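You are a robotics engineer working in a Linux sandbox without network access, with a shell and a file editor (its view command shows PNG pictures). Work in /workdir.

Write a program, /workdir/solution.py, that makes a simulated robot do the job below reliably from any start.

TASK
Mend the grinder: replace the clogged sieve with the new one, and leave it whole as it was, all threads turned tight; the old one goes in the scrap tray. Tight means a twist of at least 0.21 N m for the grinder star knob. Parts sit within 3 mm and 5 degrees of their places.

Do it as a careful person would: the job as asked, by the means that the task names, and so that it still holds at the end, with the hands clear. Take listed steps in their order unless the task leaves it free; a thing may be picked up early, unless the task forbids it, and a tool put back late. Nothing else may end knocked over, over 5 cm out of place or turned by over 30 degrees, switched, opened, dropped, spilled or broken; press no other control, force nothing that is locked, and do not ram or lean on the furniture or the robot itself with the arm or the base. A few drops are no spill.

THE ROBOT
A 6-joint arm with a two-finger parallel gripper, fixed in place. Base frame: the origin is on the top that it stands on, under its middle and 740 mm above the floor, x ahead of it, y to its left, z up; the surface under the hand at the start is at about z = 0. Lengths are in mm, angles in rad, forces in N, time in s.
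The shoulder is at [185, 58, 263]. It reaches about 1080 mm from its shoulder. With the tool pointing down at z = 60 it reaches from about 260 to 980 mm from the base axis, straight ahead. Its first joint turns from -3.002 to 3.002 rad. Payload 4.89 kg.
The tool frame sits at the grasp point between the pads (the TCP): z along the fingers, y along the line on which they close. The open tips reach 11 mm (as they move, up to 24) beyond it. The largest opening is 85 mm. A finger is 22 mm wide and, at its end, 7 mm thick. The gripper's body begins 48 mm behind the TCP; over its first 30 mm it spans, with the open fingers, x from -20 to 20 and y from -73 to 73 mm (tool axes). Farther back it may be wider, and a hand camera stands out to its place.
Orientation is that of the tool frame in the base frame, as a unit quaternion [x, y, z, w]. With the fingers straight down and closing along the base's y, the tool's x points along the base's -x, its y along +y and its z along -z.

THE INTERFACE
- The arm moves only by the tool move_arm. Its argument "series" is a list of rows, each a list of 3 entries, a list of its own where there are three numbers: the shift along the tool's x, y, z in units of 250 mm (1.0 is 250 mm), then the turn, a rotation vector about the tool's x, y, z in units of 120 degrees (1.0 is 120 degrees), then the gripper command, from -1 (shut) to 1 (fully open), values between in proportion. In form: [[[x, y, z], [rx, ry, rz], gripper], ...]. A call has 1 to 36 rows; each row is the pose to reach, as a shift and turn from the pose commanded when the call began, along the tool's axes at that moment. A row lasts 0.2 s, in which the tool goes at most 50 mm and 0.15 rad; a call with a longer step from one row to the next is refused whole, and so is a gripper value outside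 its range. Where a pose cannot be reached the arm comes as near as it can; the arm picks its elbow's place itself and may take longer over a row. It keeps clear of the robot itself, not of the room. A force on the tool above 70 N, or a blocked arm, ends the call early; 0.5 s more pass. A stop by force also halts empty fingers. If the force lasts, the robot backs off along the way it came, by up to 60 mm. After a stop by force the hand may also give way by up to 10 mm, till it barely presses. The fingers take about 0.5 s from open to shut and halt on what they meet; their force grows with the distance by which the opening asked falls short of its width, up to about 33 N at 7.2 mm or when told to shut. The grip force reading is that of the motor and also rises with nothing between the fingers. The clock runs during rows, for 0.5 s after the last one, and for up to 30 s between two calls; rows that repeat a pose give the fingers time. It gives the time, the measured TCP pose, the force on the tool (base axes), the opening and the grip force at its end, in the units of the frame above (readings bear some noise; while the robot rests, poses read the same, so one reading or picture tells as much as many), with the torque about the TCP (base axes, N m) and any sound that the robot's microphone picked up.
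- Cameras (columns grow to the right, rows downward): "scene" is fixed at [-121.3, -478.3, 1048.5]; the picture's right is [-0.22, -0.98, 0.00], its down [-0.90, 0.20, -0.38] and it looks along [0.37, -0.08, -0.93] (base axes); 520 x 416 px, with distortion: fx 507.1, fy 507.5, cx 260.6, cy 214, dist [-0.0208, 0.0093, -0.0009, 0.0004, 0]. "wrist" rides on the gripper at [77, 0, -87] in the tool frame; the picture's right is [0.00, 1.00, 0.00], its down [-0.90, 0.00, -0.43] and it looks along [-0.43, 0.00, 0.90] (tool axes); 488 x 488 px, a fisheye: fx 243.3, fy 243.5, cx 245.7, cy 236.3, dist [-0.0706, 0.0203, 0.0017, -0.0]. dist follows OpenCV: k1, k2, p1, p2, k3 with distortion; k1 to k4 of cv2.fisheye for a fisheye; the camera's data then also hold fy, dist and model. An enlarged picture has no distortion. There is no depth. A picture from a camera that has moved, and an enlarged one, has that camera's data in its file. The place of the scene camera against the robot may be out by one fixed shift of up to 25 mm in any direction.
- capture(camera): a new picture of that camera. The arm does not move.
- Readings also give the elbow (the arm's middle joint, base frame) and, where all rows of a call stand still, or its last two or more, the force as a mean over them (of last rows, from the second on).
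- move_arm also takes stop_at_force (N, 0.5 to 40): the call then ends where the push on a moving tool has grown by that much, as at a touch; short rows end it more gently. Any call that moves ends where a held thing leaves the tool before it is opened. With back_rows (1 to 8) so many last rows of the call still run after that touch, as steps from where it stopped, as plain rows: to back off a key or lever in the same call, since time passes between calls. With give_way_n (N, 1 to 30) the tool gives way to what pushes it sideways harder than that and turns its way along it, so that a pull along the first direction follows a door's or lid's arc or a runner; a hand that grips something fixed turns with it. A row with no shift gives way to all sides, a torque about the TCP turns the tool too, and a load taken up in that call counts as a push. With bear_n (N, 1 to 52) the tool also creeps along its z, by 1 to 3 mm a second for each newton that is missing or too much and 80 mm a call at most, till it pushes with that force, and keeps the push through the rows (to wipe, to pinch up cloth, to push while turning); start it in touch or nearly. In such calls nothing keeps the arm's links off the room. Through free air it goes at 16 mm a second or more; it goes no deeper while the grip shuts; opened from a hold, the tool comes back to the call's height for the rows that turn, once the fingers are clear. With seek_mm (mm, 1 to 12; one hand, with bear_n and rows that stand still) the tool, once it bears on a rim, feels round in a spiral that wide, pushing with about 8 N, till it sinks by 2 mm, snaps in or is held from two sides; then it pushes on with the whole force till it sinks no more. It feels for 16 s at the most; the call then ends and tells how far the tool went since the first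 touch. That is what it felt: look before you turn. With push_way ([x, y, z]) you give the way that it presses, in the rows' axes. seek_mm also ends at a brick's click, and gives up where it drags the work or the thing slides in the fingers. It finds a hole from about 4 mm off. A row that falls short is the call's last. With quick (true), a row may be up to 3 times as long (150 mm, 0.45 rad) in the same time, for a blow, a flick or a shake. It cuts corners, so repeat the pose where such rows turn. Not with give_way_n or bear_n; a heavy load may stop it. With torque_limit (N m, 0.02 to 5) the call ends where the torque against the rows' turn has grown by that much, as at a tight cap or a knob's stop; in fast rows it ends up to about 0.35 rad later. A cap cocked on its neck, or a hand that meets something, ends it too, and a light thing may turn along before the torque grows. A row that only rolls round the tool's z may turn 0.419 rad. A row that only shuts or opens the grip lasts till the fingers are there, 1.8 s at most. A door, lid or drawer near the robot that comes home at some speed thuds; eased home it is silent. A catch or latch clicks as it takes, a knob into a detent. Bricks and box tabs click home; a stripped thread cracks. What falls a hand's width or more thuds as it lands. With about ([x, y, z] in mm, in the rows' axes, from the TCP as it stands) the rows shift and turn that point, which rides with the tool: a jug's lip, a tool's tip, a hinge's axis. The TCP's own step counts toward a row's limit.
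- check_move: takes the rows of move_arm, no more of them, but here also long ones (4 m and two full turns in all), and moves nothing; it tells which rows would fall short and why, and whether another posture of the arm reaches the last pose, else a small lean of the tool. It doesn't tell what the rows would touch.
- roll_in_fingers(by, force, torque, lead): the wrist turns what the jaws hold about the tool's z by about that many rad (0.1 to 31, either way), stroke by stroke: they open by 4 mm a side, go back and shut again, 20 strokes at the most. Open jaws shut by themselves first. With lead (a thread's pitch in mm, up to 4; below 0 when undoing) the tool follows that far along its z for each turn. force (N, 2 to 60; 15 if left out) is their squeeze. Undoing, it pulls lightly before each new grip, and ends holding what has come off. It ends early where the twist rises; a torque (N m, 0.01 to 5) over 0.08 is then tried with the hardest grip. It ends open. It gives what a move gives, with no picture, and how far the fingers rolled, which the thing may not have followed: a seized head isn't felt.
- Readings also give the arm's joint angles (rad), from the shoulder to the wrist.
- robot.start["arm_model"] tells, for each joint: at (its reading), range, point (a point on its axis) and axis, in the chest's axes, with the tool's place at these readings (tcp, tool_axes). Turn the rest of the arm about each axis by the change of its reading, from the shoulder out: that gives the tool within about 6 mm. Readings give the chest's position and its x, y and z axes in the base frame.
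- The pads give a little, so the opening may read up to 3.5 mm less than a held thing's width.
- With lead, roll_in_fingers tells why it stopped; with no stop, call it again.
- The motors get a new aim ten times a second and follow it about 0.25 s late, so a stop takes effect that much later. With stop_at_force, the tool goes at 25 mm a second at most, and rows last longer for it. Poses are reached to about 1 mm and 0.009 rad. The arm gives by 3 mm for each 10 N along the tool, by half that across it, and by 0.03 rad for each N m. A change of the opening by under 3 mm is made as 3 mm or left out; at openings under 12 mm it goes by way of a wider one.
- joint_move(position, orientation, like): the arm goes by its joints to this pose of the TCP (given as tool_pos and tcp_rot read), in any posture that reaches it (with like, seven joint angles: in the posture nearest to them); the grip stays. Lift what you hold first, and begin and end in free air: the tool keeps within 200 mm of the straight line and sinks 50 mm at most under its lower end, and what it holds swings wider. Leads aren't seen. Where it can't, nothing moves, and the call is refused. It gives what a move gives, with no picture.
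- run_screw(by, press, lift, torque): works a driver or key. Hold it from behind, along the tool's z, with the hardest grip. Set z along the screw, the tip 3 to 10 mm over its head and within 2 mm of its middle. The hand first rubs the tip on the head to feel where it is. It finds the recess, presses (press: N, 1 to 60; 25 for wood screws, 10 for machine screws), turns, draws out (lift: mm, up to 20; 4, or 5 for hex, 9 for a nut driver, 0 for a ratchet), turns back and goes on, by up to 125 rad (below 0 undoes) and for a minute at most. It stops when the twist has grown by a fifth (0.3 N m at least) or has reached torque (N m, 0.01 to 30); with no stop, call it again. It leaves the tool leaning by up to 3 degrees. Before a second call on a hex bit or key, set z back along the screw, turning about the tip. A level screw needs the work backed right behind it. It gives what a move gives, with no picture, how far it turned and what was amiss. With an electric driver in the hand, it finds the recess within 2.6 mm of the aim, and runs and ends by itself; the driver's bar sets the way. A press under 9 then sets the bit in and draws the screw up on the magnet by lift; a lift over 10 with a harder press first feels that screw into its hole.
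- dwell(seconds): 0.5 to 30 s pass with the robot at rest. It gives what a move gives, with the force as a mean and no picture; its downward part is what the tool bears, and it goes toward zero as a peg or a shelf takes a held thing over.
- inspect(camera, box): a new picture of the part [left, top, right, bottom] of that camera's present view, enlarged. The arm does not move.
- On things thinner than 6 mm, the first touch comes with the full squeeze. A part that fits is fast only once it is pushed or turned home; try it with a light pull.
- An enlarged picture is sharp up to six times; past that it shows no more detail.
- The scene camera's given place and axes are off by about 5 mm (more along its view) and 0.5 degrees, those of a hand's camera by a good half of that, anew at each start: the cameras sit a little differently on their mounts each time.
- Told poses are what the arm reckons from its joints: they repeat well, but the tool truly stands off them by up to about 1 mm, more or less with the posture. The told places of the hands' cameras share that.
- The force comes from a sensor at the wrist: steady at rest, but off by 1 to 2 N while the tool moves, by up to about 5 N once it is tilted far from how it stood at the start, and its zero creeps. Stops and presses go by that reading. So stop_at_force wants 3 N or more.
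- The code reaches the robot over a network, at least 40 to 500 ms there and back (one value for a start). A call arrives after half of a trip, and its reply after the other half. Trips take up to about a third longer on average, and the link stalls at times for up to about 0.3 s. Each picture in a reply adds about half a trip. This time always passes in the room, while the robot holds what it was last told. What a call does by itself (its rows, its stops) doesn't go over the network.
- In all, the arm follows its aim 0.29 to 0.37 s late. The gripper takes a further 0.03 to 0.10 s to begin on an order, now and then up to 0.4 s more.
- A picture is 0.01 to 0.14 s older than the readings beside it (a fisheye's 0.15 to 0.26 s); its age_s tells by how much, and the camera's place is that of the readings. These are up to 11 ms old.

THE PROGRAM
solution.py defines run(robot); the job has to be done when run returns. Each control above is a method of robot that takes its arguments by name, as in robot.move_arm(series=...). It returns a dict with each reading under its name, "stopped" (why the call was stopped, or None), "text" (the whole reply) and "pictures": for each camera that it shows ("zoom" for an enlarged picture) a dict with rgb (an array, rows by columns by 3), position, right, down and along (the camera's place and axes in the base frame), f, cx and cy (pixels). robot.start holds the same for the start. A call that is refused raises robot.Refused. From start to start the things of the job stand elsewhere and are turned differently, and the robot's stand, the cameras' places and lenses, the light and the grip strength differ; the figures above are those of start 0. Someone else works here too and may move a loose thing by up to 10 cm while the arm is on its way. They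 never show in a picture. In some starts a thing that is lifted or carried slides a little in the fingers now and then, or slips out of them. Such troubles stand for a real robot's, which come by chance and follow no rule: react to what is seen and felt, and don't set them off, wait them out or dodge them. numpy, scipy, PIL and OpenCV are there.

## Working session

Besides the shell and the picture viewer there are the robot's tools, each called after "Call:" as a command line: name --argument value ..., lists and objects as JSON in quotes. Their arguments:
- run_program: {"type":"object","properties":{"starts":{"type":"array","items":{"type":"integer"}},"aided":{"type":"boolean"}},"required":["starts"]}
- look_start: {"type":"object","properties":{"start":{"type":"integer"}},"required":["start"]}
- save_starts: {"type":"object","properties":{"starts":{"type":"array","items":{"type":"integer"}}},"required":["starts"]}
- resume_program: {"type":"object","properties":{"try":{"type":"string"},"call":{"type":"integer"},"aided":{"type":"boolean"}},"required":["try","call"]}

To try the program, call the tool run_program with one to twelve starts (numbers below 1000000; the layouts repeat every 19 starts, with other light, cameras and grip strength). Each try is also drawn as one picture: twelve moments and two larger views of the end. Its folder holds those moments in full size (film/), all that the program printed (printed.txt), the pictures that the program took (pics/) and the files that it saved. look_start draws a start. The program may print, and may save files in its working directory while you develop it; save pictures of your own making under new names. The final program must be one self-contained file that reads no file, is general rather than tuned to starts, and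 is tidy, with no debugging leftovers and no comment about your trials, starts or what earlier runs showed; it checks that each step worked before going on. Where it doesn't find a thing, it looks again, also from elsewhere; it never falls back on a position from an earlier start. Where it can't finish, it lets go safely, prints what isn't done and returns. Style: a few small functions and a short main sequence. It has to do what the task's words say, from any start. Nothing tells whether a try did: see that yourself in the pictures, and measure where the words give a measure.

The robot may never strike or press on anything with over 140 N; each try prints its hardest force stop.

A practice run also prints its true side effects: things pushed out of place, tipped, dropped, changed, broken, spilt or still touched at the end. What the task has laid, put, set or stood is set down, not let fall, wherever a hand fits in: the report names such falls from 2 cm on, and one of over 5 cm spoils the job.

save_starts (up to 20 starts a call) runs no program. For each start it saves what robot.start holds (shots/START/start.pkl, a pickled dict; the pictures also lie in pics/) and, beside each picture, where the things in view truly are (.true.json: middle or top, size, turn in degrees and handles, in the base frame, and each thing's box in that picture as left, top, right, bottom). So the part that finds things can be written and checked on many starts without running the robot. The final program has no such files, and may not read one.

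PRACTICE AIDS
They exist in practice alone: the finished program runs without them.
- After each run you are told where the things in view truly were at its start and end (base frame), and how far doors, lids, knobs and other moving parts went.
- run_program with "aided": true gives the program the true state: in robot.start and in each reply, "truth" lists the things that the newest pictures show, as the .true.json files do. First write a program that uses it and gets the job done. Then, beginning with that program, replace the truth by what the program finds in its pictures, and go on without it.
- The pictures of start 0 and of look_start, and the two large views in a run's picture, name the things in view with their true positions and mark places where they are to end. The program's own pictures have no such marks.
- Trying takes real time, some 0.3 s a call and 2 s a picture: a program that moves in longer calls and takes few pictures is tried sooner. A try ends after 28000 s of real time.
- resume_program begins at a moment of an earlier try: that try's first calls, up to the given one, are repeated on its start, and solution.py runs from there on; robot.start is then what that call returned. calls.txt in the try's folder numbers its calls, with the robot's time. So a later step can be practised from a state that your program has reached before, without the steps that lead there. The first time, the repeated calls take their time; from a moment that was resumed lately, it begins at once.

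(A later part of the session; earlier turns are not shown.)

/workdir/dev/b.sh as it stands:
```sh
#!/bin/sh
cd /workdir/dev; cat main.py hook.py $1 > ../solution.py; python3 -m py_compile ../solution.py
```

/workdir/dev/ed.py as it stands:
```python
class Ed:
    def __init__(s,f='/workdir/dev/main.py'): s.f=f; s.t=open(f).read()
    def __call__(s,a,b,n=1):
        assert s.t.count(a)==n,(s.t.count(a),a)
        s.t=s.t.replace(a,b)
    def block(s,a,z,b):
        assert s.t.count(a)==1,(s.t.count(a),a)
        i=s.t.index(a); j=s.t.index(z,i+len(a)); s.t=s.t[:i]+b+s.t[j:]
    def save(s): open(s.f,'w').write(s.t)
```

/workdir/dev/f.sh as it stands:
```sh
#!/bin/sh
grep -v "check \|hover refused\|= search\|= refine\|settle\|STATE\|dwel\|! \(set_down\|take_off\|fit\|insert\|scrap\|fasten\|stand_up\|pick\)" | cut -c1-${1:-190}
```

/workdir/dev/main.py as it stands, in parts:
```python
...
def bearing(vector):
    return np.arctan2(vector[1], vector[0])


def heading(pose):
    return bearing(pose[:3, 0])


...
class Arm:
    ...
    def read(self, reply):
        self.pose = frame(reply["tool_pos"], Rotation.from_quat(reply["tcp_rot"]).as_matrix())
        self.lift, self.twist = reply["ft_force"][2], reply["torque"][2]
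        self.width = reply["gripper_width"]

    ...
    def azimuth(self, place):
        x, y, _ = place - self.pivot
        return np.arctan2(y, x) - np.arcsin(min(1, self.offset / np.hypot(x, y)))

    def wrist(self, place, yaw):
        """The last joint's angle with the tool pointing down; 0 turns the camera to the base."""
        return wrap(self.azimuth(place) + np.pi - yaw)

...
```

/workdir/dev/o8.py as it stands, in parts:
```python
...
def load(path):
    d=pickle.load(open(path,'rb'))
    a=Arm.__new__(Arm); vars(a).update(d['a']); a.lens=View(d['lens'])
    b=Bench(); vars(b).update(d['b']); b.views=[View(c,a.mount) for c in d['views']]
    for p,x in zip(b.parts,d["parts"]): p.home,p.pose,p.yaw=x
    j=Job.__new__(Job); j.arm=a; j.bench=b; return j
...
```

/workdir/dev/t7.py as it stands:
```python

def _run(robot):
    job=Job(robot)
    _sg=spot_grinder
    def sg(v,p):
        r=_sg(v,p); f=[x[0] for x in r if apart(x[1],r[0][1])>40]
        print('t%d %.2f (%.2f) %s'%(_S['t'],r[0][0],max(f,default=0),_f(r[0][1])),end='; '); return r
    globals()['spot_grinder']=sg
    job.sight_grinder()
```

Call:
run_program --starts '[127,1058,1026,1014,1020,1036,1034,13,1015,1024,1028,1002]' --aided true

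```text
start 127: the program ran to its end; ended at 27 s after 25 calls; force stops 0; side effects: none; picture: runs/039_start127/film.png
truly, at the start (base frame, mm): new sieve middle [438.0, -609.0, 17.0], turned -25.0 degrees; grinder cover middle [218.0, -560.0, 128.0], turned -90.0 degrees; grinder star knob middle [168.0, -499.0, 101.0], turned -90.0 degrees; grinder star knob middle [168.0, -621.0, 101.0], turned -90.0 degrees; scrap tray top [198.0, -820.0, 4.0], turned -90.0 degrees
truly, at the end (base frame, mm): new sieve middle [438.0, -609.0, 17.0], turned -25.0 degrees; feed throat middle [203.0, -560.0, 124.0], turned -90.0 degrees; grinder cover middle [218.0, -560.0, 128.0], turned -90.0 degrees; grinder star knob middle [273.0, -560.0, 101.0], turned -90.0 degrees; grinder star knob middle [168.0, -499.0, 101.0], turned -90.0 degrees; grinder star knob middle [168.0, -621.0, 101.0], turned -90.0 degrees; scrap tray top [198.0, -820.0, 4.0], turned -90.0 degrees; scrap tray middle [198.0, -820.0, 14.0], turned -90.0 degrees; leaflet middle [341.0, -244.0, 133.0], turned -102.0 degrees
t0 0.36 (0.33) <-23.0 339.0 0.0 y100.0 l0.0>; t19 0.56 (0.24) <205.0 -557.0 0.0 y-90.0 l0.0>; t26 0.64 (0.18) <207.0 -557.0 0.0 y-90.0 l0.0>; end 26.6 calls 21 real 24

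start 1058: the program ran to its end; ended at 68 s after 65 calls; force stops 0; side effects: none; picture: runs/039_start1058/film.png
truly, at the start (base frame, mm): new sieve middle [438.0, -609.0, 17.0], turned -25.0 degrees; grinder cover middle [218.0, -560.0, 128.0], turned -90.0 degrees; grinder star knob middle [168.0, -499.0, 101.0], turned -90.0 degrees; grinder star knob middle [168.0, -621.0, 101.0], turned -90.0 degrees; scrap tray top [198.0, -820.0, 4.0], turned -90.0 degrees
truly, at the end (base frame, mm): new sieve middle [438.0, -609.0, 17.0], turned -25.0 degrees; grinder cover middle [218.0, -560.0, 128.0], turned -90.0 degrees; grinder star knob middle [168.0, -499.0, 101.0], turned -90.0 degrees; grinder star knob middle [168.0, -621.0, 101.0], turned -90.0 degrees; scrap tray top [198.0, -820.0, 4.0], turned -90.0 degrees; test strip box middle [528.0, 320.0, 50.0], turned -83.0 degrees
t0 0.46 (0.43) <494.0 416.0 0.0 y-100.0 l0.0>; t12 0.30 (0.25) <498.0 289.0 0.0 y90.0 l0.0>; 68 #57 sight_grinder the grinder was not found
"solution.py", line 1403, in run
    try: _run(_Spy(robot))
         ~~~~^^^^^^^^^^^^^
  File "solution.py", line 1414, in _run
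    job.sight_grinder()
    ~~~~~~~~~~~~~~~~~^^
  File "solution.py", line 1316, in g
    try: r=fn(*a,**k)
           ~~^^^^^^^^
  File "solution.py", line 771, in sight_grinder
    raise Failure("the grinder was not found")
<run_path>.Failure: the grinder was not found

end 68.1 calls 57 real 32

start 1026: the program ran to its end; ended at 19 s after 17 calls; force stops 0; side effects: none; picture: runs/039_start1026/film.png
truly, at the start (base frame, mm): new sieve middle [400.0, -652.0, 17.0], turned 114.0 degrees; grinder cover middle [268.0, -610.0, 128.0], turned -90.0 degrees; grinder star knob middle [218.0, -549.0, 101.0], turned -90.0 degrees; grinder star knob middle [218.0, -671.0, 101.0], turned -90.0 degrees; scrap tray top [248.0, -870.0, 4.0], turned -90.0 degrees
truly, at the end (base frame, mm): new sieve middle [400.0, -652.0, 17.0], turned 114.0 degrees; feed throat middle [253.0, -610.0, 124.0], turned -90.0 degrees; grinder cover middle [268.0, -610.0, 128.0], turned -90.0 degrees; grinder star knob middle [323.0, -610.0, 101.0], turned -90.0 degrees; grinder star knob middle [218.0, -549.0, 101.0], turned -90.0 degrees; grinder star knob middle [218.0, -671.0, 101.0], turned -90.0 degrees; scrap tray top [248.0, -870.0, 4.0], turned -90.0 degrees; scrap tray middle [248.0, -870.0, 14.0], turned -90.0 degrees
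t0 0.38 (0.37) <487.0 -559.0 0.0 y-130.0 l0.0>; t11 0.54 (0.25) <248.0 -610.0 0.0 y-90.0 l0.0>; t18 0.64 (0.19) <250.0 -610.0 0.0 y-90.0 l0.0>; end 18.5 calls 15 real 22

start 1014: the program ran to its end; ended at 27 s after 18 calls; force stops 0; side effects: none; picture: runs/039_start1014/film.png
truly, at the start (base frame, mm): new sieve middle [385.0, -624.0, 17.0], turned 53.0 degrees; feed throat middle [203.0, -560.0, 124.0], turned -90.0 degrees; grinder cover middle [218.0, -560.0, 128.0], turned -90.0 degrees; grinder star knob middle [273.0, -560.0, 101.0], turned -90.0 degrees; grinder star knob middle [168.0, -499.0, 101.0], turned -90.0 degrees; grinder star knob middle [168.0, -621.0, 101.0], turned -90.0 degrees; scrap tray top [198.0, -820.0, 4.0], turned -90.0 degrees; scrap tray middle [198.0, -820.0, 14.0], turned -90.0 degrees
truly, at the end (base frame, mm): new sieve middle [385.0, -624.0, 17.0], turned 53.0 degrees; feed throat middle [203.0, -560.0, 124.0], turned -90.0 degrees; grinder cover middle [218.0, -560.0, 128.0], turned -90.0 degrees; grinder star knob middle [273.0, -560.0, 101.0], turned -90.0 degrees; grinder star knob middle [168.0, -499.0, 101.0], turned -90.0 degrees; grinder star knob middle [168.0, -621.0, 101.0], turned -90.0 degrees; scrap tray top [198.0, -820.0, 4.0], turned -90.0 degrees; scrap tray middle [198.0, -820.0, 14.0], turned -90.0 degrees; leaflet middle [426.0, -275.0, 133.0], turned -89.0 degrees
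t0 0.43 (0.40) <455.0 809.0 0.0 y-25.0 l0.0>; t20 0.48 (0.22) <203.0 -560.0 0.0 y-90.0 l0.0>; t27 0.68 (0.18) <203.0 -560.0 0.0 y-90.0 l0.0>; end 27.1 calls 18 real 29

start 1020: the program ran to its end; ended at 19 s after 11 calls; force stops 0; side effects: none; picture: runs/039_start1020/film.png
truly, at the start (base frame, mm): new sieve middle [438.0, -609.0, 17.0], turned -25.0 degrees; feed throat middle [203.0, -560.0, 124.0], turned -90.0 degrees; grinder cover middle [218.0, -560.0, 128.0], turned -90.0 degrees; grinder star knob middle [273.0, -560.0, 101.0], turned -90.0 degrees; grinder star knob middle [168.0, -499.0, 101.0], turned -90.0 degrees; grinder star knob middle [168.0, -621.0, 101.0], turned -90.0 degrees; scrap tray top [198.0, -820.0, 4.0], turned -90.0 degrees; scrap tray middle [198.0, -820.0, 14.0], turned -90.0 degrees; leaflet middle [341.0, -244.0, 133.0], turned -102.0 degrees
truly, at the end (base frame, mm): new sieve middle [438.0, -609.0, 17.0], turned -25.0 degrees; feed throat middle [203.0, -560.0, 124.0], turned -90.0 degrees; grinder cover middle [218.0, -560.0, 128.0], turned -90.0 degrees; grinder star knob middle [273.0, -560.0, 101.0], turned -90.0 degrees; grinder star knob middle [168.0, -499.0, 101.0], turned -90.0 degrees; grinder star knob middle [168.0, -621.0, 101.0], turned -90.0 degrees; scrap tray top [198.0, -820.0, 4.0], turned -90.0 degrees; scrap tray middle [198.0, -820.0, 14.0], turned -90.0 degrees; leaflet middle [341.0, -244.0, 133.0], turned -102.0 degrees
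t0 0.36 (0.36) <-286.0 274.0 0.0 y90.0 l0.0>; t10 0.54 (0.23) <202.0 -565.0 0.0 y-90.0 l0.0>; t18 0.64 (0.20) <200.0 -563.0 0.0 y-90.0 l0.0>; end 18.1 calls 11 real 22

start 1036: the program ran to its end; ended at 16 s after 13 calls; force stops 0; side effects: none; picture: runs/039_start1036/film.png
truly, at the start (base frame, mm): new sieve middle [307.0, -420.0, 17.0], turned -101.0 degrees; grinder cover middle [268.0, -560.0, 128.0], turned -90.0 degrees; grinder star knob middle [323.0, -560.0, 101.0], turned -90.0 degrees; grinder star knob middle [218.0, -499.0, 101.0], turned -90.0 degrees; grinder star knob middle [218.0, -621.0, 101.0], turned -90.0 degrees; scrap tray top [248.0, -820.0, 4.0], turned -90.0 degrees
truly, at the end (base frame, mm): new sieve middle [307.0, -420.0, 17.0], turned -101.0 degrees; feed throat middle [253.0, -560.0, 124.0], turned -90.0 degrees; grinder cover middle [268.0, -560.0, 128.0], turned -90.0 degrees; grinder star knob middle [323.0, -560.0, 101.0], turned -90.0 degrees; grinder star knob middle [218.0, -499.0, 101.0], turned -90.0 degrees; grinder star knob middle [218.0, -621.0, 101.0], turned -90.0 degrees; scrap tray top [248.0, -820.0, 4.0], turned -90.0 degrees; scrap tray middle [248.0, -820.0, 14.0], turned -90.0 degrees; leaflet middle [501.0, -293.0, 133.0], turned -96.0 degrees
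t0 0.48 (0.29) <237.0 -543.0 0.0 y-90.0 l0.0>; t10 0.51 (0.24) <253.0 -558.0 0.0 y-90.0 l0.0>; t16 0.66 (0.18) <253.0 -560.0 0.0 y-90.0 l0.0>; end 16.3 calls 13 real 26

start 1034: the program ran to its end; ended at 22 s after 13 calls; force stops 0; side effects: none; picture: runs/039_start1034/film.png
truly, at the start (base frame, mm): new sieve middle [278.0, -405.0, 17.0], turned 109.0 degrees; feed throat middle [253.0, -610.0, 124.0], turned -90.0 degrees; grinder cover middle [268.0, -610.0, 128.0], turned -90.0 degrees; grinder star knob middle [323.0, -610.0, 101.0], turned -90.0 degrees; grinder star knob middle [218.0, -549.0, 101.0], turned -90.0 degrees; grinder star knob middle [218.0, -671.0, 101.0], turned -90.0 degrees; scrap tray top [248.0, -870.0, 4.0], turned -90.0 degrees
truly, at the end (base frame, mm): new sieve middle [278.0, -405.0, 17.0], turned 109.0 degrees; feed throat middle [253.0, -610.0, 124.0], turned -90.0 degrees; grinder cover middle [268.0, -610.0, 128.0], turned -90.0 degrees; grinder star knob middle [323.0, -610.0, 101.0], turned -90.0 degrees; grinder star knob middle [218.0, -549.0, 101.0], turned -90.0 degrees; grinder star knob middle [218.0, -671.0, 101.0], turned -90.0 degrees; scrap tray top [248.0, -870.0, 4.0], turned -90.0 degrees; scrap tray middle [248.0, -870.0, 14.0], turned -90.0 degrees; leaflet middle [542.0, -397.0, 133.0], turned -89.0 degrees
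t0 0.66 (0.26) <268.0 -602.0 0.0 y-90.0 l0.0>; t12 0.54 (0.22) <248.0 -605.0 0.0 y-90.0 l0.0>; t21 0.63 (0.17) <252.0 -607.0 0.0 y-90.0 l0.0>; end 21.4 calls 13 real 26

start 13: the program ran to its end; ended at 17 s after 11 calls; force stops 0; side effects: none; picture: runs/039_start13/film.png
truly, at the start (base frame, mm): new sieve middle [438.0, -609.0, 17.0], turned -25.0 degrees; feed throat middle [203.0, -560.0, 124.0], turned -90.0 degrees; grinder cover middle [218.0, -560.0, 128.0], turned -90.0 degrees; grinder star knob middle [273.0, -560.0, 101.0], turned -90.0 degrees; grinder star knob middle [168.0, -499.0, 101.0], turned -90.0 degrees; grinder star knob middle [168.0, -621.0, 101.0], turned -90.0 degrees; scrap tray top [198.0, -820.0, 4.0], turned -90.0 degrees; test strip box middle [528.0, 320.0, 50.0], turned -83.0 degrees; leaflet middle [341.0, -244.0, 133.0], turned -102.0 degrees
truly, at the end (base frame, mm): new sieve middle [438.0, -609.0, 17.0], turned -25.0 degrees; feed throat middle [203.0, -560.0, 124.0], turned -90.0 degrees; grinder cover middle [218.0, -560.0, 128.0], turned -90.0 degrees; grinder star knob middle [273.0, -560.0, 101.0], turned -90.0 degrees; grinder star knob middle [168.0, -499.0, 101.0], turned -90.0 degrees; grinder star knob middle [168.0, -621.0, 101.0], turned -90.0 degrees; scrap tray top [198.0, -820.0, 4.0], turned -90.0 degrees; scrap tray middle [198.0, -820.0, 14.0], turned -90.0 degrees; leaflet middle [341.0, -244.0, 133.0], turned -102.0 degrees
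t0 0.68 (0.32) <212.0 -543.0 0.0 y-90.0 l0.0>; t9 0.57 (0.23) <203.0 -563.0 0.0 y-90.0 l0.0>; t16 0.61 (0.20) <203.0 -561.0 0.0 y-90.0 l0.0>; end 16.7 calls 11 real 25

start 1015: the program ran to its end; ended at 15 s after 11 calls; force stops 0; side effects: none; picture: runs/039_start1015/film.png
truly, at the start (base frame, mm): new sieve middle [279.0, -405.0, 17.0], turned 109.0 degrees; feed throat middle [253.0, -610.0, 124.0], turned -90.0 degrees; grinder cover middle [268.0, -610.0, 128.0], turned -90.0 degrees; grinder star knob middle [323.0, -610.0, 101.0], turned -90.0 degrees; grinder star knob middle [218.0, -549.0, 101.0], turned -90.0 degrees; grinder star knob middle [218.0, -671.0, 101.0], turned -90.0 degrees; scrap tray top [248.0, -870.0, 4.0], turned -90.0 degrees; leaflet middle [542.0, -397.0, 133.0], turned -89.0 degrees
truly, at the end (base frame, mm): new sieve middle [279.0, -405.0, 17.0], turned 109.0 degrees; feed throat middle [253.0, -610.0, 124.0], turned -90.0 degrees; grinder cover middle [268.0, -610.0, 128.0], turned -90.0 degrees; grinder star knob middle [323.0, -610.0, 101.0], turned -90.0 degrees; grinder star knob middle [218.0, -549.0, 101.0], turned -90.0 degrees; grinder star knob middle [218.0, -671.0, 101.0], turned -90.0 degrees; scrap tray top [248.0, -870.0, 4.0], turned -90.0 degrees; scrap tray middle [248.0, -870.0, 14.0], turned -90.0 degrees; leaflet middle [542.0, -397.0, 133.0], turned -89.0 degrees
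t0 0.58 (0.28) <260.0 -622.0 0.0 y-90.0 l0.0>; t7 0.52 (0.27) <253.0 -613.0 0.0 y-90.0 l0.0>; t14 0.66 (0.22) <251.0 -611.0 0.0 y-90.0 l0.0>; end 14.5 calls 11 real 26

start 1024: the program ran to its end; ended at 16 s after 11 calls; force stops 0; side effects: none; picture: runs/039_start1024/film.png
truly, at the start (base frame, mm): new sieve middle [839.0, -120.0, 17.0], turned 130.0 degrees; feed throat middle [590.0, -253.0, 124.0], turned -180.0 degrees; grinder cover middle [590.0, -268.0, 128.0], turned -180.0 degrees; grinder star knob middle [590.0, -323.0, 101.0], turned -180.0 degrees; grinder star knob middle [651.0, -218.0, 101.0], turned -180.0 degrees; grinder star knob middle [529.0, -218.0, 101.0], turned -180.0 degrees; scrap tray top [330.0, -248.0, 4.0], turned -180.0 degrees
truly, at the end (base frame, mm): new sieve middle [839.0, -120.0, 17.0], turned 130.0 degrees; feed throat middle [590.0, -253.0, 124.0], turned -180.0 degrees; grinder cover middle [590.0, -268.0, 128.0], turned -180.0 degrees; grinder star knob middle [590.0, -323.0, 101.0], turned -180.0 degrees; grinder star knob middle [651.0, -218.0, 101.0], turned -180.0 degrees; grinder star knob middle [529.0, -218.0, 101.0], turned -180.0 degrees; scrap tray top [330.0, -248.0, 4.0], turned -180.0 degrees; scrap tray middle [330.0, -248.0, 14.0], turned -180.0 degrees
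t0 0.61 (0.23) <572.0 -258.0 0.0 y180.0 l0.0>; t8 0.57 (0.26) <588.0 -255.0 0.0 y180.0 l0.0>; t15 0.67 (0.25) <588.0 -255.0 0.0 y180.0 l0.0>; end 15.4 calls 11 real 23

start 1028: the program ran to its end; ended at 17 s after 11 calls; force stops 0; side effects: none; picture: runs/039_start1028/film.png
truly, at the start (base frame, mm): new sieve middle [481.0, 88.0, 17.0], turned -158.0 degrees; feed throat middle [610.0, 153.0, 124.0], turned 0.0 degrees; grinder cover middle [610.0, 168.0, 128.0], turned 0.0 degrees; grinder star knob middle [610.0, 223.0, 101.0], turned 0.0 degrees; grinder star knob middle [549.0, 118.0, 101.0], turned 0.0 degrees; grinder star knob middle [671.0, 118.0, 101.0], turned 0.0 degrees; scrap tray top [870.0, 148.0, 4.0], turned 0.0 degrees
truly, at the end (base frame, mm): new sieve middle [481.0, 88.0, 17.0], turned -158.0 degrees; feed throat middle [610.0, 153.0, 124.0], turned 0.0 degrees; grinder cover middle [610.0, 168.0, 128.0], turned 0.0 degrees; grinder star knob middle [610.0, 223.0, 101.0], turned 0.0 degrees; grinder star knob middle [549.0, 118.0, 101.0], turned 0.0 degrees; grinder star knob middle [671.0, 118.0, 101.0], turned 0.0 degrees; scrap tray top [870.0, 148.0, 4.0], turned 0.0 degrees; leaflet middle [353.0, 369.0, 133.0], turned -1.0 degrees; scrap tray middle [870.0, 148.0, 14.0], turned 0.0 degrees
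t0 0.70 (0.25) <623.0 153.0 0.0 y0.0 l0.0>; t8 0.59 (0.22) <610.0 153.0 0.0 y0.0 l0.0>; t16 0.65 (0.21) <612.0 153.0 0.0 y0.0 l0.0>; end 16.6 calls 11 real 19

start 1002: the program ran to its end; ended at 14 s after 11 calls; force stops 0; side effects: none; picture: runs/039_start1002/film.png
truly, at the start (base frame, mm): new sieve middle [506.0, -494.0, 17.0], turned 96.0 degrees; feed throat middle [540.0, -252.0, 124.0], turned -45.0 degrees; grinder cover middle [550.0, -242.0, 128.0], turned -45.0 degrees; grinder star knob middle [589.0, -203.0, 101.0], turned -45.0 degrees; grinder star knob middle [472.0, -234.0, 101.0], turned -45.0 degrees; grinder star knob middle [558.0, -320.0, 101.0], turned -45.0 degrees; scrap tray top [720.0, -440.0, 4.0], turned -45.0 degrees; leaflet middle [512.0, 117.0, 133.0], turned -39.0 degrees
truly, at the end (base frame, mm): new sieve middle [506.0, -494.0, 17.0], turned 96.0 degrees; feed throat middle [540.0, -252.0, 124.0], turned -45.0 degrees; grinder cover middle [550.0, -242.0, 128.0], turned -45.0 degrees; grinder star knob middle [589.0, -203.0, 101.0], turned -45.0 degrees; grinder star knob middle [472.0, -234.0, 101.0], turned -45.0 degrees; grinder star knob middle [558.0, -320.0, 101.0], turned -45.0 degrees; scrap tray top [720.0, -440.0, 4.0], turned -45.0 degrees; scrap tray middle [720.0, -440.0, 14.0], turned -45.0 degrees; leaflet middle [512.0, 117.0, 133.0], turned -39.0 degrees
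t0 0.66 (0.32) <513.0 -247.0 0.0 y-45.0 l0.0>; t7 0.58 (0.26) <540.0 -252.0 0.0 y-45.0 l0.0>; t13 0.62 (0.21) <542.0 -254.0 0.0 y-45.0 l0.0>; end 13.8 calls 11 real 25
```

```bash
cd /workdir; cut -c1-560 runs/039_start1058/log.txt | head -24; grep -n "joint" runs/039_start*/calls.txt | head -20; python3 -c "
import pickle
s=pickle.load(open('shots/1058/start.pkl','rb')); print(s['text'][:900])"
```

```text
    0.0 > sight_grinder 
    0.0  = spot_grinder v2 -> [[0.46 <494.0 416.0 0.0 y-100.0 l0.0>] [0.46 <492.0 401.0 0.0 y80.0 l0.0>] [0.46 <511.0 406.0 0.0 y-175.0 l0.0>] [0.45 <494.0 386.0 0.0 y-175.0 l0.0>] [0.45 <469.0 411.0 0.0 y115.0 l0.0>] [0.45 <499.0 391.0 0.0 y-175.0 l0.0>]] (2s)
    0.0  #2 check 19 rows: would fall short: row 1, 2, 3, 4, 5, 6, 7, 8, 9, 10, 11, 12, 13, 14, 15, 16, 17, 18, 19 (row 1: the arm would meet the robot's body; short by 19.0 mm and 0.0 ra
    3.9  #3 move  p[-119.4, -766.6, 379.7] F[-0.3, 0.2, -0.7] T-0.03 w85.1  
    8.3  #4 join {'position': [np.float64(321.2627032091614), np.float64(270.5370132287675), np.float64(450.0)], 'orientation': [np.float64(-0.34284748933231884), np.float64(0.9393910788689264), np.float64(0.0), np.float64(0.0)]} p[321.1, 270.5, 449.9] F[0.4, -0.3, -0.4] T-0.01 w85.1  
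   12.3  view 3 truth [('rip box', [528.0, 320.0, 50.0], -83.0, 0), ('ar knob', [168.0, -499.0, 101.0], -90.0, 0)]
   12.3  = spot_grinder v3 -> [[0.30 <498.0 289.0 0.0 y90.0 l0.0>] [0.26 <515.0 307.0 0.0 y-125.0 l0.0>] [0.25 <649.0 560.0 0.0 y75.0 l0.0>] [0.25 <640.0 573.0 0.0 y-105.0 l0.0>] [0.24 <642.0 584.0 0.0 y-110.0 l0.0>] [0.23 <631.0 579.0 0.0 y-115.0 l0.0>]] (2s)
   12.3  #9 check 14 rows: would fall short: row 5, 6, 7, 8, 9, 10, 11, 12, 13, 14 (row 5: the arm can't take that pose from this posture; short by 11.0 mm and 0.035 rad; no clear posture
   15.6  #11 check 14 rows: would fall short: row 5, 6, 7, 8, 9, 10, 11, 12, 13, 14 (row 5: the arm can't take that pose from this posture; short by 47.0 mm and 0.157 rad; no clear posture
   17.2  #13 check 13 rows: would fall short: row 12, 13 (row 12: the arm would meet the robot's body; short by 24.0 mm and 0.07 rad; no clear posture reaches the last pose from here; it d
   25.0  #15 join {'position': [np.float64(60.82876661543199), np.float64(-415.5717280470909), np.float64(450.0)], 'orientation': [np.float64(0.6538996877566889), np.float64(0.7565812569392033), np.float64(0.0), np.float64(0.0)]} p[60.8, -415.6, 449.8] F[0.3, 0.3, 0.1] T0.00 w85.1  
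   27.4  #17 short: <60.8 -415.7 450.0 y98.6 l0.2> -> <60.8 -415.6 380.0 y98.3 l0.0> at <60.6 -415.9 412.5 y98.1 l0.3> | clock: 27.4 tool_pos: [60.6, -415.9, 412.5] tcp_rot: [0.655, 0.755, 0.002, -0.001] ft_force: [0.0, 0.2, 0.4] torque: [-0.03, 0.0, 0.01] gripper_width: 85.1 grasp_force: 0.1 joint angles: [-1.895, 0.246, 0.0, 1.377, 4.761, -1.573, 2.676] elbow: [32.9, -100.8, 675.2] out of reach, approached as far as the arm can: row 2 (row 2: joint 4 at its end (1 is at the shoulder); short by 33.0 mm and 0.0 rad) joints allow a turn about the tool's z
   27.4  #18 check 7 rows: would fall short: row 1, 2, 3, 4, 5, 6, 7 (row 1: the arm would meet the robot's body; short by 25.0 mm and 0.07 rad; another posture of the arm reaches the las
   28.7  #20 check 3 rows: would fall short: row 3 (row 3: joint 4 at its end (1 is at the shoulder); short by 11.0 mm and 0.035 rad; another posture of the arm reaches the last pose)
   31.6  #22 join {'position': [np.float64(180.92178329131391), np.float64(-379.0347059712222), np.float64(482.5)], 'orientation': [np.float64(0.5334950090237001), np.float64(0.845803213133411), np.float64(0.0), np.float64(0.0)]} p[180.9, -378.8, 482.4] F[0.0, 0.2, 0.2] T-0.01 w85.1  
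   35.0  #25 short: <180.9 -379.0 412.5 y115.5 l0.0> -> <180.9 -379.0 380.0 y115.5 l0.0> at <181.7 -379.2 415.6 y115.6 l0.7> | clock: 35.0 tool_pos: [181.7, -379.2, 415.6] tcp_rot: [0.533, 0.846, 0.005, -0.003] ft_force: [0.4, 0.3, 0.2] torque: [-0.04, 0.06, 0.02] gripper_width: 85.1 grasp_force: 0.0 joint angles: [-1.604, 0.204, 0.0, 1.424, 4.758, -1.571, 2.66] elbow: [63.9, -86.8, 679.0] out of reach, approached as far as the arm can: row 1 (row 1: joint 4 at its end (1 is at the shoulder); short by 31.0 mm and 0.0 rad) joints allow a turn about the to
   35.0  #26 check 10 rows: would fall short: row 1, 2, 3, 4, 5, 6, 7, 8, 9, 10 (row 1: joint 4 at its end (1 is at the shoulder); short by 10.0 mm and 0.035 rad; another posture of the ar
   36.3  #28 check 3 rows: would fall short: row 2, 3 (row 2: joint 4 at its end (1 is at the shoulder); short by 11.0 mm and 0.035 rad; another posture of the arm reaches the last pose)
   39.1  #30 join {'position': [np.float64(284.8535958963032), np.float64(-308.6396424715166), np.float64(485.6)], 'orientation': [np.float64(0.4011091825350358), np.float64(0.9160302526041786), np.float64(0.0), np.float64(0.0)]} p[284.4, -308.4, 485.0] F[0.4, 0.0, -0.2] T0.00 w85.1  
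   42.6  #33 short: <284.9 -308.6 415.6 y132.7 l0.0> -> <284.9 -308.6 380.0 y132.7 l0.0> at <285.6 -308.9 419.5 y132.7 l0.1> | clock: 42.6 tool_pos: [285.6, -308.9, 419.5] tcp_rot: [0.401, 0.916, 0.0, -0.001] ft_force: [-0.1, -0.1, 0.4] torque: [0.0, 0.01, 0.01] gripper_width: 85.1 grasp_force: 0.0 joint angles: [-1.299, 0.159, 0.0, 1.466, 4.765, -1.571, 2.67] elbow: [85.1, -62.9, 683.0] out of reach, approached as far as the arm can: row 1 (row 1: joint 4 at its end (1 is at the shoulder); short by 34.0 mm and 0.0 rad) joints allow a turn about the tool
   42.6  #34 check 13 rows: would fall short: row 2, 4, 5, 6, 7, 8, 9, 10, 11, 12, 13 (row 2: joint 4 at its end (1 is at the shoulder); short by 56.0 mm and 0.175 rad; another posture of 
   49.9  #39 short: <363.3 -210.7 419.5 y149.9 l0.0> -> <363.3 -210.7 380.0 y149.9 l0.0> at <363.8 -211.3 422.1 y149.9 l0.4> | clock: 49.9 tool_pos: [363.8, -211.3, 422.1] tcp_rot: [0.26, 0.966, 0.003, -0.002] ft_force: [0.2, 0.2, 0.0] torque: [-0.02, 0.0, 0.02] gripper_width: 85.1 grasp_force: 0.0 joint angles: [-0.979, 0.131, 0.0, 1.494, 4.758, -1.569, 2.688] elbow: [97.1, -42.1, 684.1] out of reach, approached as far as the arm can: row 1 (row 1: joint 4 at its end (1 is at the shoulder); short by 41.0 mm and 0.0 rad) joints allow a turn about the too
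   49.9  #40 check 14 rows: would fall short: row 4, 5, 6, 7, 8, 9, 10, 11, 12, 13, 14 (row 4: the arm would meet the robot's body; short by 14.0 mm and 0.052 rad; another posture of the a
   57.1  #45 short: <409.4 -93.9 422.1 y167.1 l0.0> -> <409.4 -93.9 380.0 y167.1 l0.0> at <409.4 -93.5 423.1 y167.1 l0.3> | clock: 57.1 tool_pos: [409.4, -93.5, 423.1] tcp_rot: [0.112, 0.994, 0.002, -0.001] ft_force: [0.1, -0.1, 0.0] torque: [0.02, 0.01, 0.02] gripper_width: 85.1 grasp_force: 0.1 joint angles: [-0.642, 0.106, 0.0, 1.517, 4.761, -1.567, 2.723] elbow: [100.1, -21.0, 686.1] out of reach, approached as far as the arm can: row 1 (row 1: joint 4 at its end (1 is at the shoulder); short by 44.0 mm and 0.0 rad) joints allow a turn about the tool
runs/039_start1014/calls.txt:4:4 8.5 s joint_move
runs/039_start1014/calls.txt:9:9 16.2 s joint_move
runs/039_start1034/calls.txt:4:4 7.8 s joint_move
runs/039_start1036/calls.txt:4:4 6.5 s joint_move
runs/039_start1058/calls.txt:4:4 8.3 s joint_move
runs/039_start1058/calls.txt:15:15 25.0 s joint_move
runs/039_start1058/calls.txt:22:22 31.6 s joint_move
runs/039_start1058/calls.txt:30:30 39.1 s joint_move
runs/039_start127/calls.txt:12:12 15.4 s joint_move
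clock: 0.0
tool_pos: [-119.5, -766.5, 323.1]
tcp_rot: [0.001, 1.0, 0.0, 0.0]
ft_force: [0.0, 0.0, 0.0]
torque: [0.0, 0.0, 0.0]
gripper_width: 85.1
grasp_force: 0.1
joint angles: [-1.972, 0.731, 0.0, 0.874, 1.606, 1.571, -1.97]
elbow: [-44.9, -264.0, 578.8]
chest position: [0.2, -0.0, 262.9]
chest axes: [[1.0, -0.0004, 0.0], [0.0004, 1.0, 0.0], [0.0, 0.0, 1.0]]
```

View /workdir/runs/039_start1058/film.png

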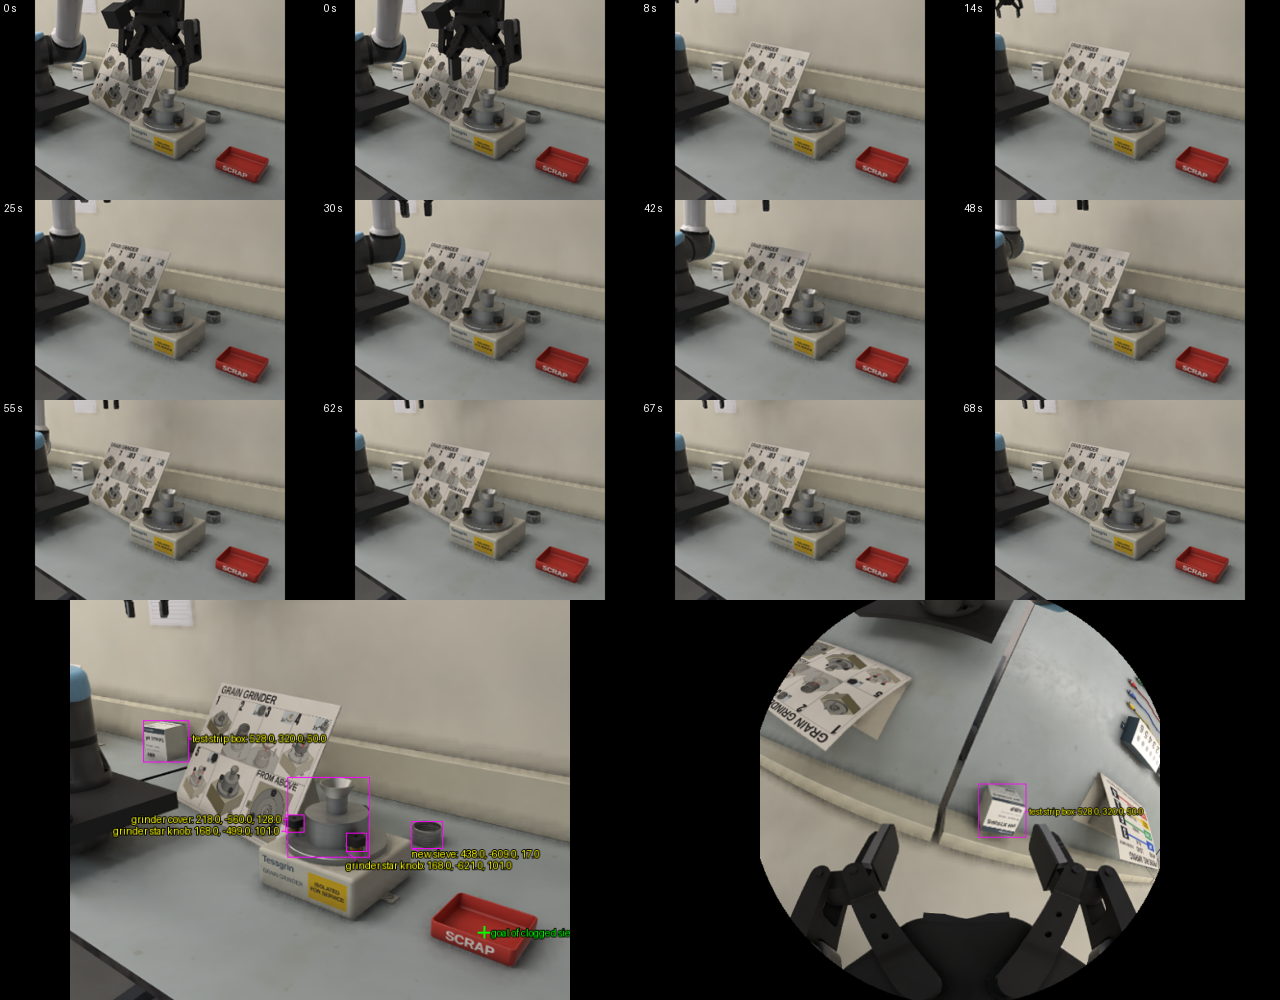

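```bash
cd /workdir/dev; python3 -c "
import pickle
s=pickle.load(open('../shots/1058/start.pkl','rb')); print([k for k in s])"; python3 - <<'E'
from ed import Ed
e=Ed()
e('''        ways = [bearing(arm.pose[:3, 3]) + 0.3 * k for k in sorted(range(-7, 8), key=abs)]
        for way in [bearing(lead[:3, 3])] * int(score > 0.4) + ways:
''','''        ways = [bearing(arm.pose[:3, 3]) + 0.3 * k for k in (0, 1, 2, -1, -2, -3, -4, -5, 3, 4, 5, 6)]
        for way in [bearing(lead[:3, 3])] * int(score > 0.5) + ways:
''')
e('''            quaternion = Rotation.from_matrix(goal[:3, :3]).as_quat()
            self.read(self.robot.joint_move(position=[*goal[:2, 3], z + 70], orientation=list(quaternion)))
''','''            place, quaternion = goal[:3, 3], Rotation.from_matrix(goal[:3, :3]).as_quat()
            like = [self.azimuth(place), *self.robot.start["joint angles"][1:-1], self.wrist(place, heading(goal))]
            self.read(self.robot.joint_move(position=[*place[:2], z + 70], orientation=list(quaternion), like=like))
''')
e.save()
E
sh b.sh t7.py
```

```text
['stopped', 'text', 'clock', 'tool_pos', 'tcp_rot', 'ft_force', 'torque', 'gripper_width', 'grasp_force', 'joint angles', 'elbow', 'chest position', 'chest axes', 'pictures', 'arm_model']
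```

Call:
run_program --starts '[127,1058,1036,1057,1014,11]' --aided true

```text
start 127: the program ran to its end; ended at 24 s after 19 calls; force stops 0; side effects: none; picture: runs/040_start127/film.png
truly, at the start (base frame, mm): new sieve middle [438.0, -609.0, 17.0], turned -25.0 degrees; grinder cover middle [218.0, -560.0, 128.0], turned -90.0 degrees; grinder star knob middle [168.0, -499.0, 101.0], turned -90.0 degrees; grinder star knob middle [168.0, -621.0, 101.0], turned -90.0 degrees; scrap tray top [198.0, -820.0, 4.0], turned -90.0 degrees
truly, at the end (base frame, mm): new sieve middle [438.0, -609.0, 17.0], turned -25.0 degrees; feed throat middle [203.0, -560.0, 124.0], turned -90.0 degrees; grinder cover middle [218.0, -560.0, 128.0], turned -90.0 degrees; grinder star knob middle [273.0, -560.0, 101.0], turned -90.0 degrees; grinder star knob middle [168.0, -499.0, 101.0], turned -90.0 degrees; grinder star knob middle [168.0, -621.0, 101.0], turned -90.0 degrees; scrap tray top [198.0, -820.0, 4.0], turned -90.0 degrees; scrap tray middle [198.0, -820.0, 14.0], turned -90.0 degrees; leaflet middle [341.0, -244.0, 133.0], turned -102.0 degrees
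t0 0.36 (0.33) <-23.0 339.0 0.0 y100.0 l0.0>; t15 0.56 (0.25) <205.0 -557.0 0.0 y-90.0 l0.0>; t23 0.65 (0.18) <207.0 -557.0 0.0 y-90.0 l0.0>; end 23.0 calls 17 real 19

start 1058: the program ran to its end; ended at 21 s after 19 calls; force stops 0; side effects: none; picture: runs/040_start1058/film.png
truly, at the start (base frame, mm): new sieve middle [438.0, -609.0, 17.0], turned -25.0 degrees; grinder cover middle [218.0, -560.0, 128.0], turned -90.0 degrees; grinder star knob middle [168.0, -499.0, 101.0], turned -90.0 degrees; grinder star knob middle [168.0, -621.0, 101.0], turned -90.0 degrees; scrap tray top [198.0, -820.0, 4.0], turned -90.0 degrees
truly, at the end (base frame, mm): new sieve middle [438.0, -609.0, 17.0], turned -25.0 degrees; feed throat middle [203.0, -560.0, 124.0], turned -90.0 degrees; grinder cover middle [218.0, -560.0, 128.0], turned -90.0 degrees; grinder star knob middle [273.0, -560.0, 101.0], turned -90.0 degrees; grinder star knob middle [168.0, -499.0, 101.0], turned -90.0 degrees; grinder star knob middle [168.0, -621.0, 101.0], turned -90.0 degrees; scrap tray top [198.0, -820.0, 4.0], turned -90.0 degrees; scrap tray middle [198.0, -820.0, 14.0], turned -90.0 degrees; leaflet middle [341.0, -244.0, 133.0], turned -102.0 degrees
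t0 0.46 (0.43) <494.0 416.0 0.0 y-100.0 l0.0>; t13 0.53 (0.24) <203.0 -558.0 0.0 y-90.0 l0.0>; t20 0.68 (0.17) <203.0 -558.0 0.0 y-90.0 l0.0>; end 20.4 calls 17 real 18

start 1036: the program ran to its end; ended at 19 s after 19 calls; force stops 0; side effects: none; picture: runs/040_start1036/film.png
truly, at the start (base frame, mm): new sieve middle [307.0, -420.0, 17.0], turned -101.0 degrees; grinder cover middle [268.0, -560.0, 128.0], turned -90.0 degrees; grinder star knob middle [323.0, -560.0, 101.0], turned -90.0 degrees; grinder star knob middle [218.0, -499.0, 101.0], turned -90.0 degrees; grinder star knob middle [218.0, -621.0, 101.0], turned -90.0 degrees; scrap tray top [248.0, -820.0, 4.0], turned -90.0 degrees
truly, at the end (base frame, mm): new sieve middle [307.0, -420.0, 17.0], turned -101.0 degrees; feed throat middle [253.0, -560.0, 124.0], turned -90.0 degrees; grinder cover middle [268.0, -560.0, 128.0], turned -90.0 degrees; grinder star knob middle [323.0, -560.0, 101.0], turned -90.0 degrees; grinder star knob middle [218.0, -499.0, 101.0], turned -90.0 degrees; grinder star knob middle [218.0, -621.0, 101.0], turned -90.0 degrees; scrap tray top [248.0, -820.0, 4.0], turned -90.0 degrees; scrap tray middle [248.0, -820.0, 14.0], turned -90.0 degrees; leaflet middle [501.0, -293.0, 133.0], turned -96.0 degrees
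t0 0.48 (0.29) <237.0 -543.0 0.0 y-90.0 l0.0>; t12 0.46 (0.19) <253.0 -558.0 0.0 y-90.0 l0.0>; t18 0.63 (0.17) <253.0 -560.0 0.0 y-90.0 l0.0>; end 18.8 calls 17 real 19

start 1057: the program ran to its end; ended at 24 s after 21 calls; force stops 0; side effects: none; picture: runs/040_start1057/film.png
truly, at the start (base frame, mm): new sieve middle [424.0, -346.0, 17.0], turned 0.0 degrees; grinder cover middle [550.0, -242.0, 128.0], turned -45.0 degrees; grinder star knob middle [589.0, -203.0, 101.0], turned -45.0 degrees; grinder star knob middle [472.0, -234.0, 101.0], turned -45.0 degrees; grinder star knob middle [558.0, -320.0, 101.0], turned -45.0 degrees; scrap tray top [720.0, -440.0, 4.0], turned -45.0 degrees
truly, at the end (base frame, mm): new sieve middle [424.0, -346.0, 17.0], turned 0.0 degrees; feed throat middle [540.0, -252.0, 124.0], turned -45.0 degrees; grinder cover middle [550.0, -242.0, 128.0], turned -45.0 degrees; grinder star knob middle [589.0, -203.0, 101.0], turned -45.0 degrees; grinder star knob middle [472.0, -234.0, 101.0], turned -45.0 degrees; grinder star knob middle [558.0, -320.0, 101.0], turned -45.0 degrees; scrap tray top [720.0, -440.0, 4.0], turned -45.0 degrees; scrap tray middle [720.0, -440.0, 14.0], turned -45.0 degrees
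t0 0.47 (0.31) <530.0 -230.0 0.0 y-45.0 l0.0>; t7 0.21 (0.19) <489.0 -304.0 0.0 y15.0 l0.0>; t13 0.19 (0.19) <502.0 -230.0 0.0 y140.0 l0.0>; t18 0.57 (0.25) <540.0 -250.0 0.0 y-45.0 l0.0>; t24 0.62 (0.19) <542.0 -252.0 0.0 y-45.0 l0.0>; end 24.3 calls 21 real 22

start 1014: the program ran to its end; ended at 16 s after 11 calls; force stops 0; side effects: none; picture: runs/040_start1014/film.png
truly, at the start (base frame, mm): new sieve middle [385.0, -624.0, 17.0], turned 53.0 degrees; feed throat middle [203.0, -560.0, 124.0], turned -90.0 degrees; grinder cover middle [218.0, -560.0, 128.0], turned -90.0 degrees; grinder star knob middle [273.0, -560.0, 101.0], turned -90.0 degrees; grinder star knob middle [168.0, -499.0, 101.0], turned -90.0 degrees; grinder star knob middle [168.0, -621.0, 101.0], turned -90.0 degrees; scrap tray top [198.0, -820.0, 4.0], turned -90.0 degrees; scrap tray middle [198.0, -820.0, 14.0], turned -90.0 degrees
truly, at the end (base frame, mm): new sieve middle [385.0, -624.0, 17.0], turned 53.0 degrees; feed throat middle [203.0, -560.0, 124.0], turned -90.0 degrees; grinder cover middle [218.0, -560.0, 128.0], turned -90.0 degrees; grinder star knob middle [273.0, -560.0, 101.0], turned -90.0 degrees; grinder star knob middle [168.0, -499.0, 101.0], turned -90.0 degrees; grinder star knob middle [168.0, -621.0, 101.0], turned -90.0 degrees; scrap tray top [198.0, -820.0, 4.0], turned -90.0 degrees; scrap tray middle [198.0, -820.0, 14.0], turned -90.0 degrees; leaflet middle [426.0, -275.0, 133.0], turned -89.0 degrees
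t0 0.43 (0.40) <455.0 809.0 0.0 y-25.0 l0.0>; t8 0.52 (0.20) <203.0 -562.0 0.0 y-90.0 l0.0>; t15 0.66 (0.20) <203.0 -560.0 0.0 y-90.0 l0.0>; end 15.6 calls 11 real 19

start 11: the program ran to its end; ended at 18 s after 11 calls; force stops 0; side effects: none; picture: runs/040_start11/film.png
truly, at the start (base frame, mm): new sieve middle [394.0, -642.0, 17.0], turned 118.0 degrees; grinder cover middle [218.0, -560.0, 128.0], turned -90.0 degrees; grinder star knob middle [273.0, -560.0, 101.0], turned -90.0 degrees; grinder star knob middle [168.0, -499.0, 101.0], turned -90.0 degrees; grinder star knob middle [168.0, -621.0, 101.0], turned -90.0 degrees; scrap tray top [198.0, -820.0, 4.0], turned -90.0 degrees; leaflet middle [430.0, -226.0, 133.0], turned -78.0 degrees
truly, at the end (base frame, mm): new sieve middle [394.0, -642.0, 17.0], turned 118.0 degrees; feed throat middle [203.0, -560.0, 124.0], turned -90.0 degrees; grinder cover middle [218.0, -560.0, 128.0], turned -90.0 degrees; grinder star knob middle [273.0, -560.0, 101.0], turned -90.0 degrees; grinder star knob middle [168.0, -499.0, 101.0], turned -90.0 degrees; grinder star knob middle [168.0, -621.0, 101.0], turned -90.0 degrees; scrap tray top [198.0, -820.0, 4.0], turned -90.0 degrees; scrap tray middle [198.0, -820.0, 14.0], turned -90.0 degrees
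t0 0.51 (0.34) <188.0 -562.0 0.0 y-90.0 l0.0>; t9 0.55 (0.24) <203.0 -560.0 0.0 y-90.0 l0.0>; t17 0.64 (0.16) <203.0 -560.0 0.0 y-90.0 l0.0>; end 17.5 calls 11 real 15
```

```bash
cd /workdir; sh dev/b.sh; for s in 124 125 126 128 129 130 131 132 133 134 135; do echo $s $(grep "> set_down  cover" runs/035_start$s/log.txt | head -1 | cut -c20-130); done; awk '/#566 /,/> fasten/' runs/035_start130/log.txt | sh dev/f.sh 170 | head -70
```

```text
124 cover@<252.5 -559.4 81.6 y-94.1 l0.0> <512.7 -679.4 0.0 y-89.1 l0.0> 2.09
125 cover@<201.9 -561.5 81.5 y-90.4 l0.0> <31.8 -791.5 0.0 y-89.9 l0.0> 2.09
126 cover@<539.8 -253.0 81.8 y-45.0 l0.0> <809.6 -152.9 0.0 y-44.8 l0.0> 2.88
128 cover@<540.6 -253.2 81.9 y-44.2 l0.0> <810.4 -143.3 0.0 y-44.9 l0.0> 2.88
129 cover@<590.9 -252.9 82.0 y179.8 l0.0> <551.0 -493.0 0.0 y179.8 l0.0> 8.90
130 cover@<202.0 -560.3 81.7 y-90.1 l0.0> <31.8 -790.1 0.0 y-89.9 l0.0> 2.09
131 cover@<591.0 -253.3 81.8 y179.6 l0.0> <471.0 -513.3 0.0 y179.7 l0.0> 8.90
132 cover@<610.7 -251.4 82.4 y-44.4 l0.0> <430.9 -71.2 0.0 y-49.1 l0.0> 2.88
133 cover@<253.4 -609.8 81.8 y-90.0 l0.0> <253.2 -349.8 0.0 y-89.9 l0.0> 2.09
134 cover@<611.1 -251.5 81.8 y-45.1 l0.0> <491.3 -421.5 0.0 y-44.8 l0.0> 2.88
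135 cover@<610.3 152.6 81.9 y0.9 l0.0> <790.2 372.7 0.0 y0.8 l0.0> 3.67
 1379.5    #566 move  p[78.0, -726.8, 174.4] F[0.4, 0.2, 0.2] T0.00 w0.0 stopped in row 14: the held thing left the tool; the command 
 1379.5   ! carry Mishap: stopped in row 14: the held thing left the tool; the commanded pose is now the measured one
 1379.5 > recover 
 1379.5  > let_go 
 1381.2   #567 move  p[78.1, -726.8, 174.4] F[0.3, 0.2, 0.1] T0.01 w8.1  
 1385.0  #569 move {'stop_at_force': 20} p[78.2, -727.0, 224.2] F[0.6, 0.6, 0.0] T0.00 w8.1  
 1387.2  #570 move  p[78.2, -727.0, 224.1] F[0.7, 0.7, -0.3] T0.00 w85.3  
 1387.2 > fit  cover@<77.9 -727.3 2.0 y-90.2 l0.0>
 1387.2  > survey 
 1413.7  > locate  cover@<77.9 -727.3 2.0 y-90.2 l0.0>
 1413.7   > hunt  cover@<77.9 -727.3 2.0 y-90.2 l0.0>
 1413.7    > survey 
 1438.8    = spot_changes [v68 v69 v70] -> [[84.787, -749.114, 46.5] [189.787, -623.114, 156.5] [120.787, -911.114, 46.5] [-131.213, -644.114, 46.5] [78.787, -230.114, 46
 1438.8    > scrutinize  cover@<77.9 -727.3 2.0 y-90.2 l0.0> [84.787, -749.114, 46.5]
 1468.9     = spot_lying [v78 v79 v80] -> [0.81 <77.2 -725.0 -0.4 y30.5 l0.1>] (15s)
 1468.9     > examine  cover@<77.9 -727.3 2.0 y-90.2 l0.0> <77.2 -725.0 -0.4 y-90.2 l0.0>
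 1491.5     = examine  -> True
 1491.5    = scrutinize  -> [1.00 <77.0 -725.3 -0.4 y-101.4 l0.0>]
 1491.5  > stand_up  cover@<77.0 -725.3 -0.4 y-101.4 l0.0>
 1491.5  > pick  cover@<77.0 -725.3 -0.4 y-101.4 l0.0>
 1491.5   > grasp  cover@<77.0 -725.3 -0.4 y-101.4 l0.0> 89.63
 1494.5    #619 move  p[77.5, -724.8, 149.8] F[0.5, 0.2, 1.2] T0.01 w67.2  
 1496.5    #620 move {'stop_at_force': 8} p[77.5, -724.9, 135.0] F[0.4, 0.2, 1.0] T0.02 w67.2  
 1501.1    #622 move {'stop_at_force': 6} p[76.9, -726.0, 89.1] F[0.6, 0.0, 0.9] T0.01 w67.2  
 1507.2   > grip  cover@<77.0 -725.3 -0.4 y-101.4 l0.0>
 1509.6    #627 move  p[77.0, -725.0, 89.8] F[0.5, 0.7, 2.5] T0.11 w54.3  
 1511.2   #628 move {'stop_at_force': 20} p[77.2, -724.5, 97.5] F[0.6, -0.2, -2.5] T-0.01 w54.3  
 1511.2  > insert  cover@<77.0 -725.3 -0.4 y-101.4 l0.0>
 1511.2   > carry  cover@<77.0 -725.3 -0.4 y-101.4 l0.0> <201.7 -559.8 172.2 y131.5 l0.1>
 1517.0   > measure_hold  cover@<77.0 -725.3 -0.4 y-101.4 l0.0>
 1522.4   #632 move {'stop_at_force': 6} p[202.4, -559.4, 196.5] F[0.5, 0.5, -2.0] T0.01 w54.3  
 1524.8   #633 move {'stop_at_force': 8} p[202.7, -559.5, 172.0] F[0.4, 0.1, -1.2] T0.02 w54.3 stopped in row 2: the force on the tool changed by as much a 
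 1524.8   > release  cover@<201.8 -560.1 82.0 y-90.1 l0.0> 12
 1526.6    #634 move  p[202.7, -559.6, 172.0] F[0.5, 0.3, 0.7] T0.01 w67.5  
 1529.1    #635 move {'stop_at_force': 10} p[202.4, -559.5, 202.1] F[1.1, 0.5, 0.1] T0.00 w67.5  
 1529.1  > confirm  cover@<201.8 -560.1 82.0 y-90.1 l0.0>
 1529.1   > examine  cover@<201.8 -560.1 82.0 y-90.1 l0.0>
 1534.3   = examine  -> True
 1537.0 > fasten  star knob 1@<202.5 -388.8 0.9 y-61.8 l0.0>
```

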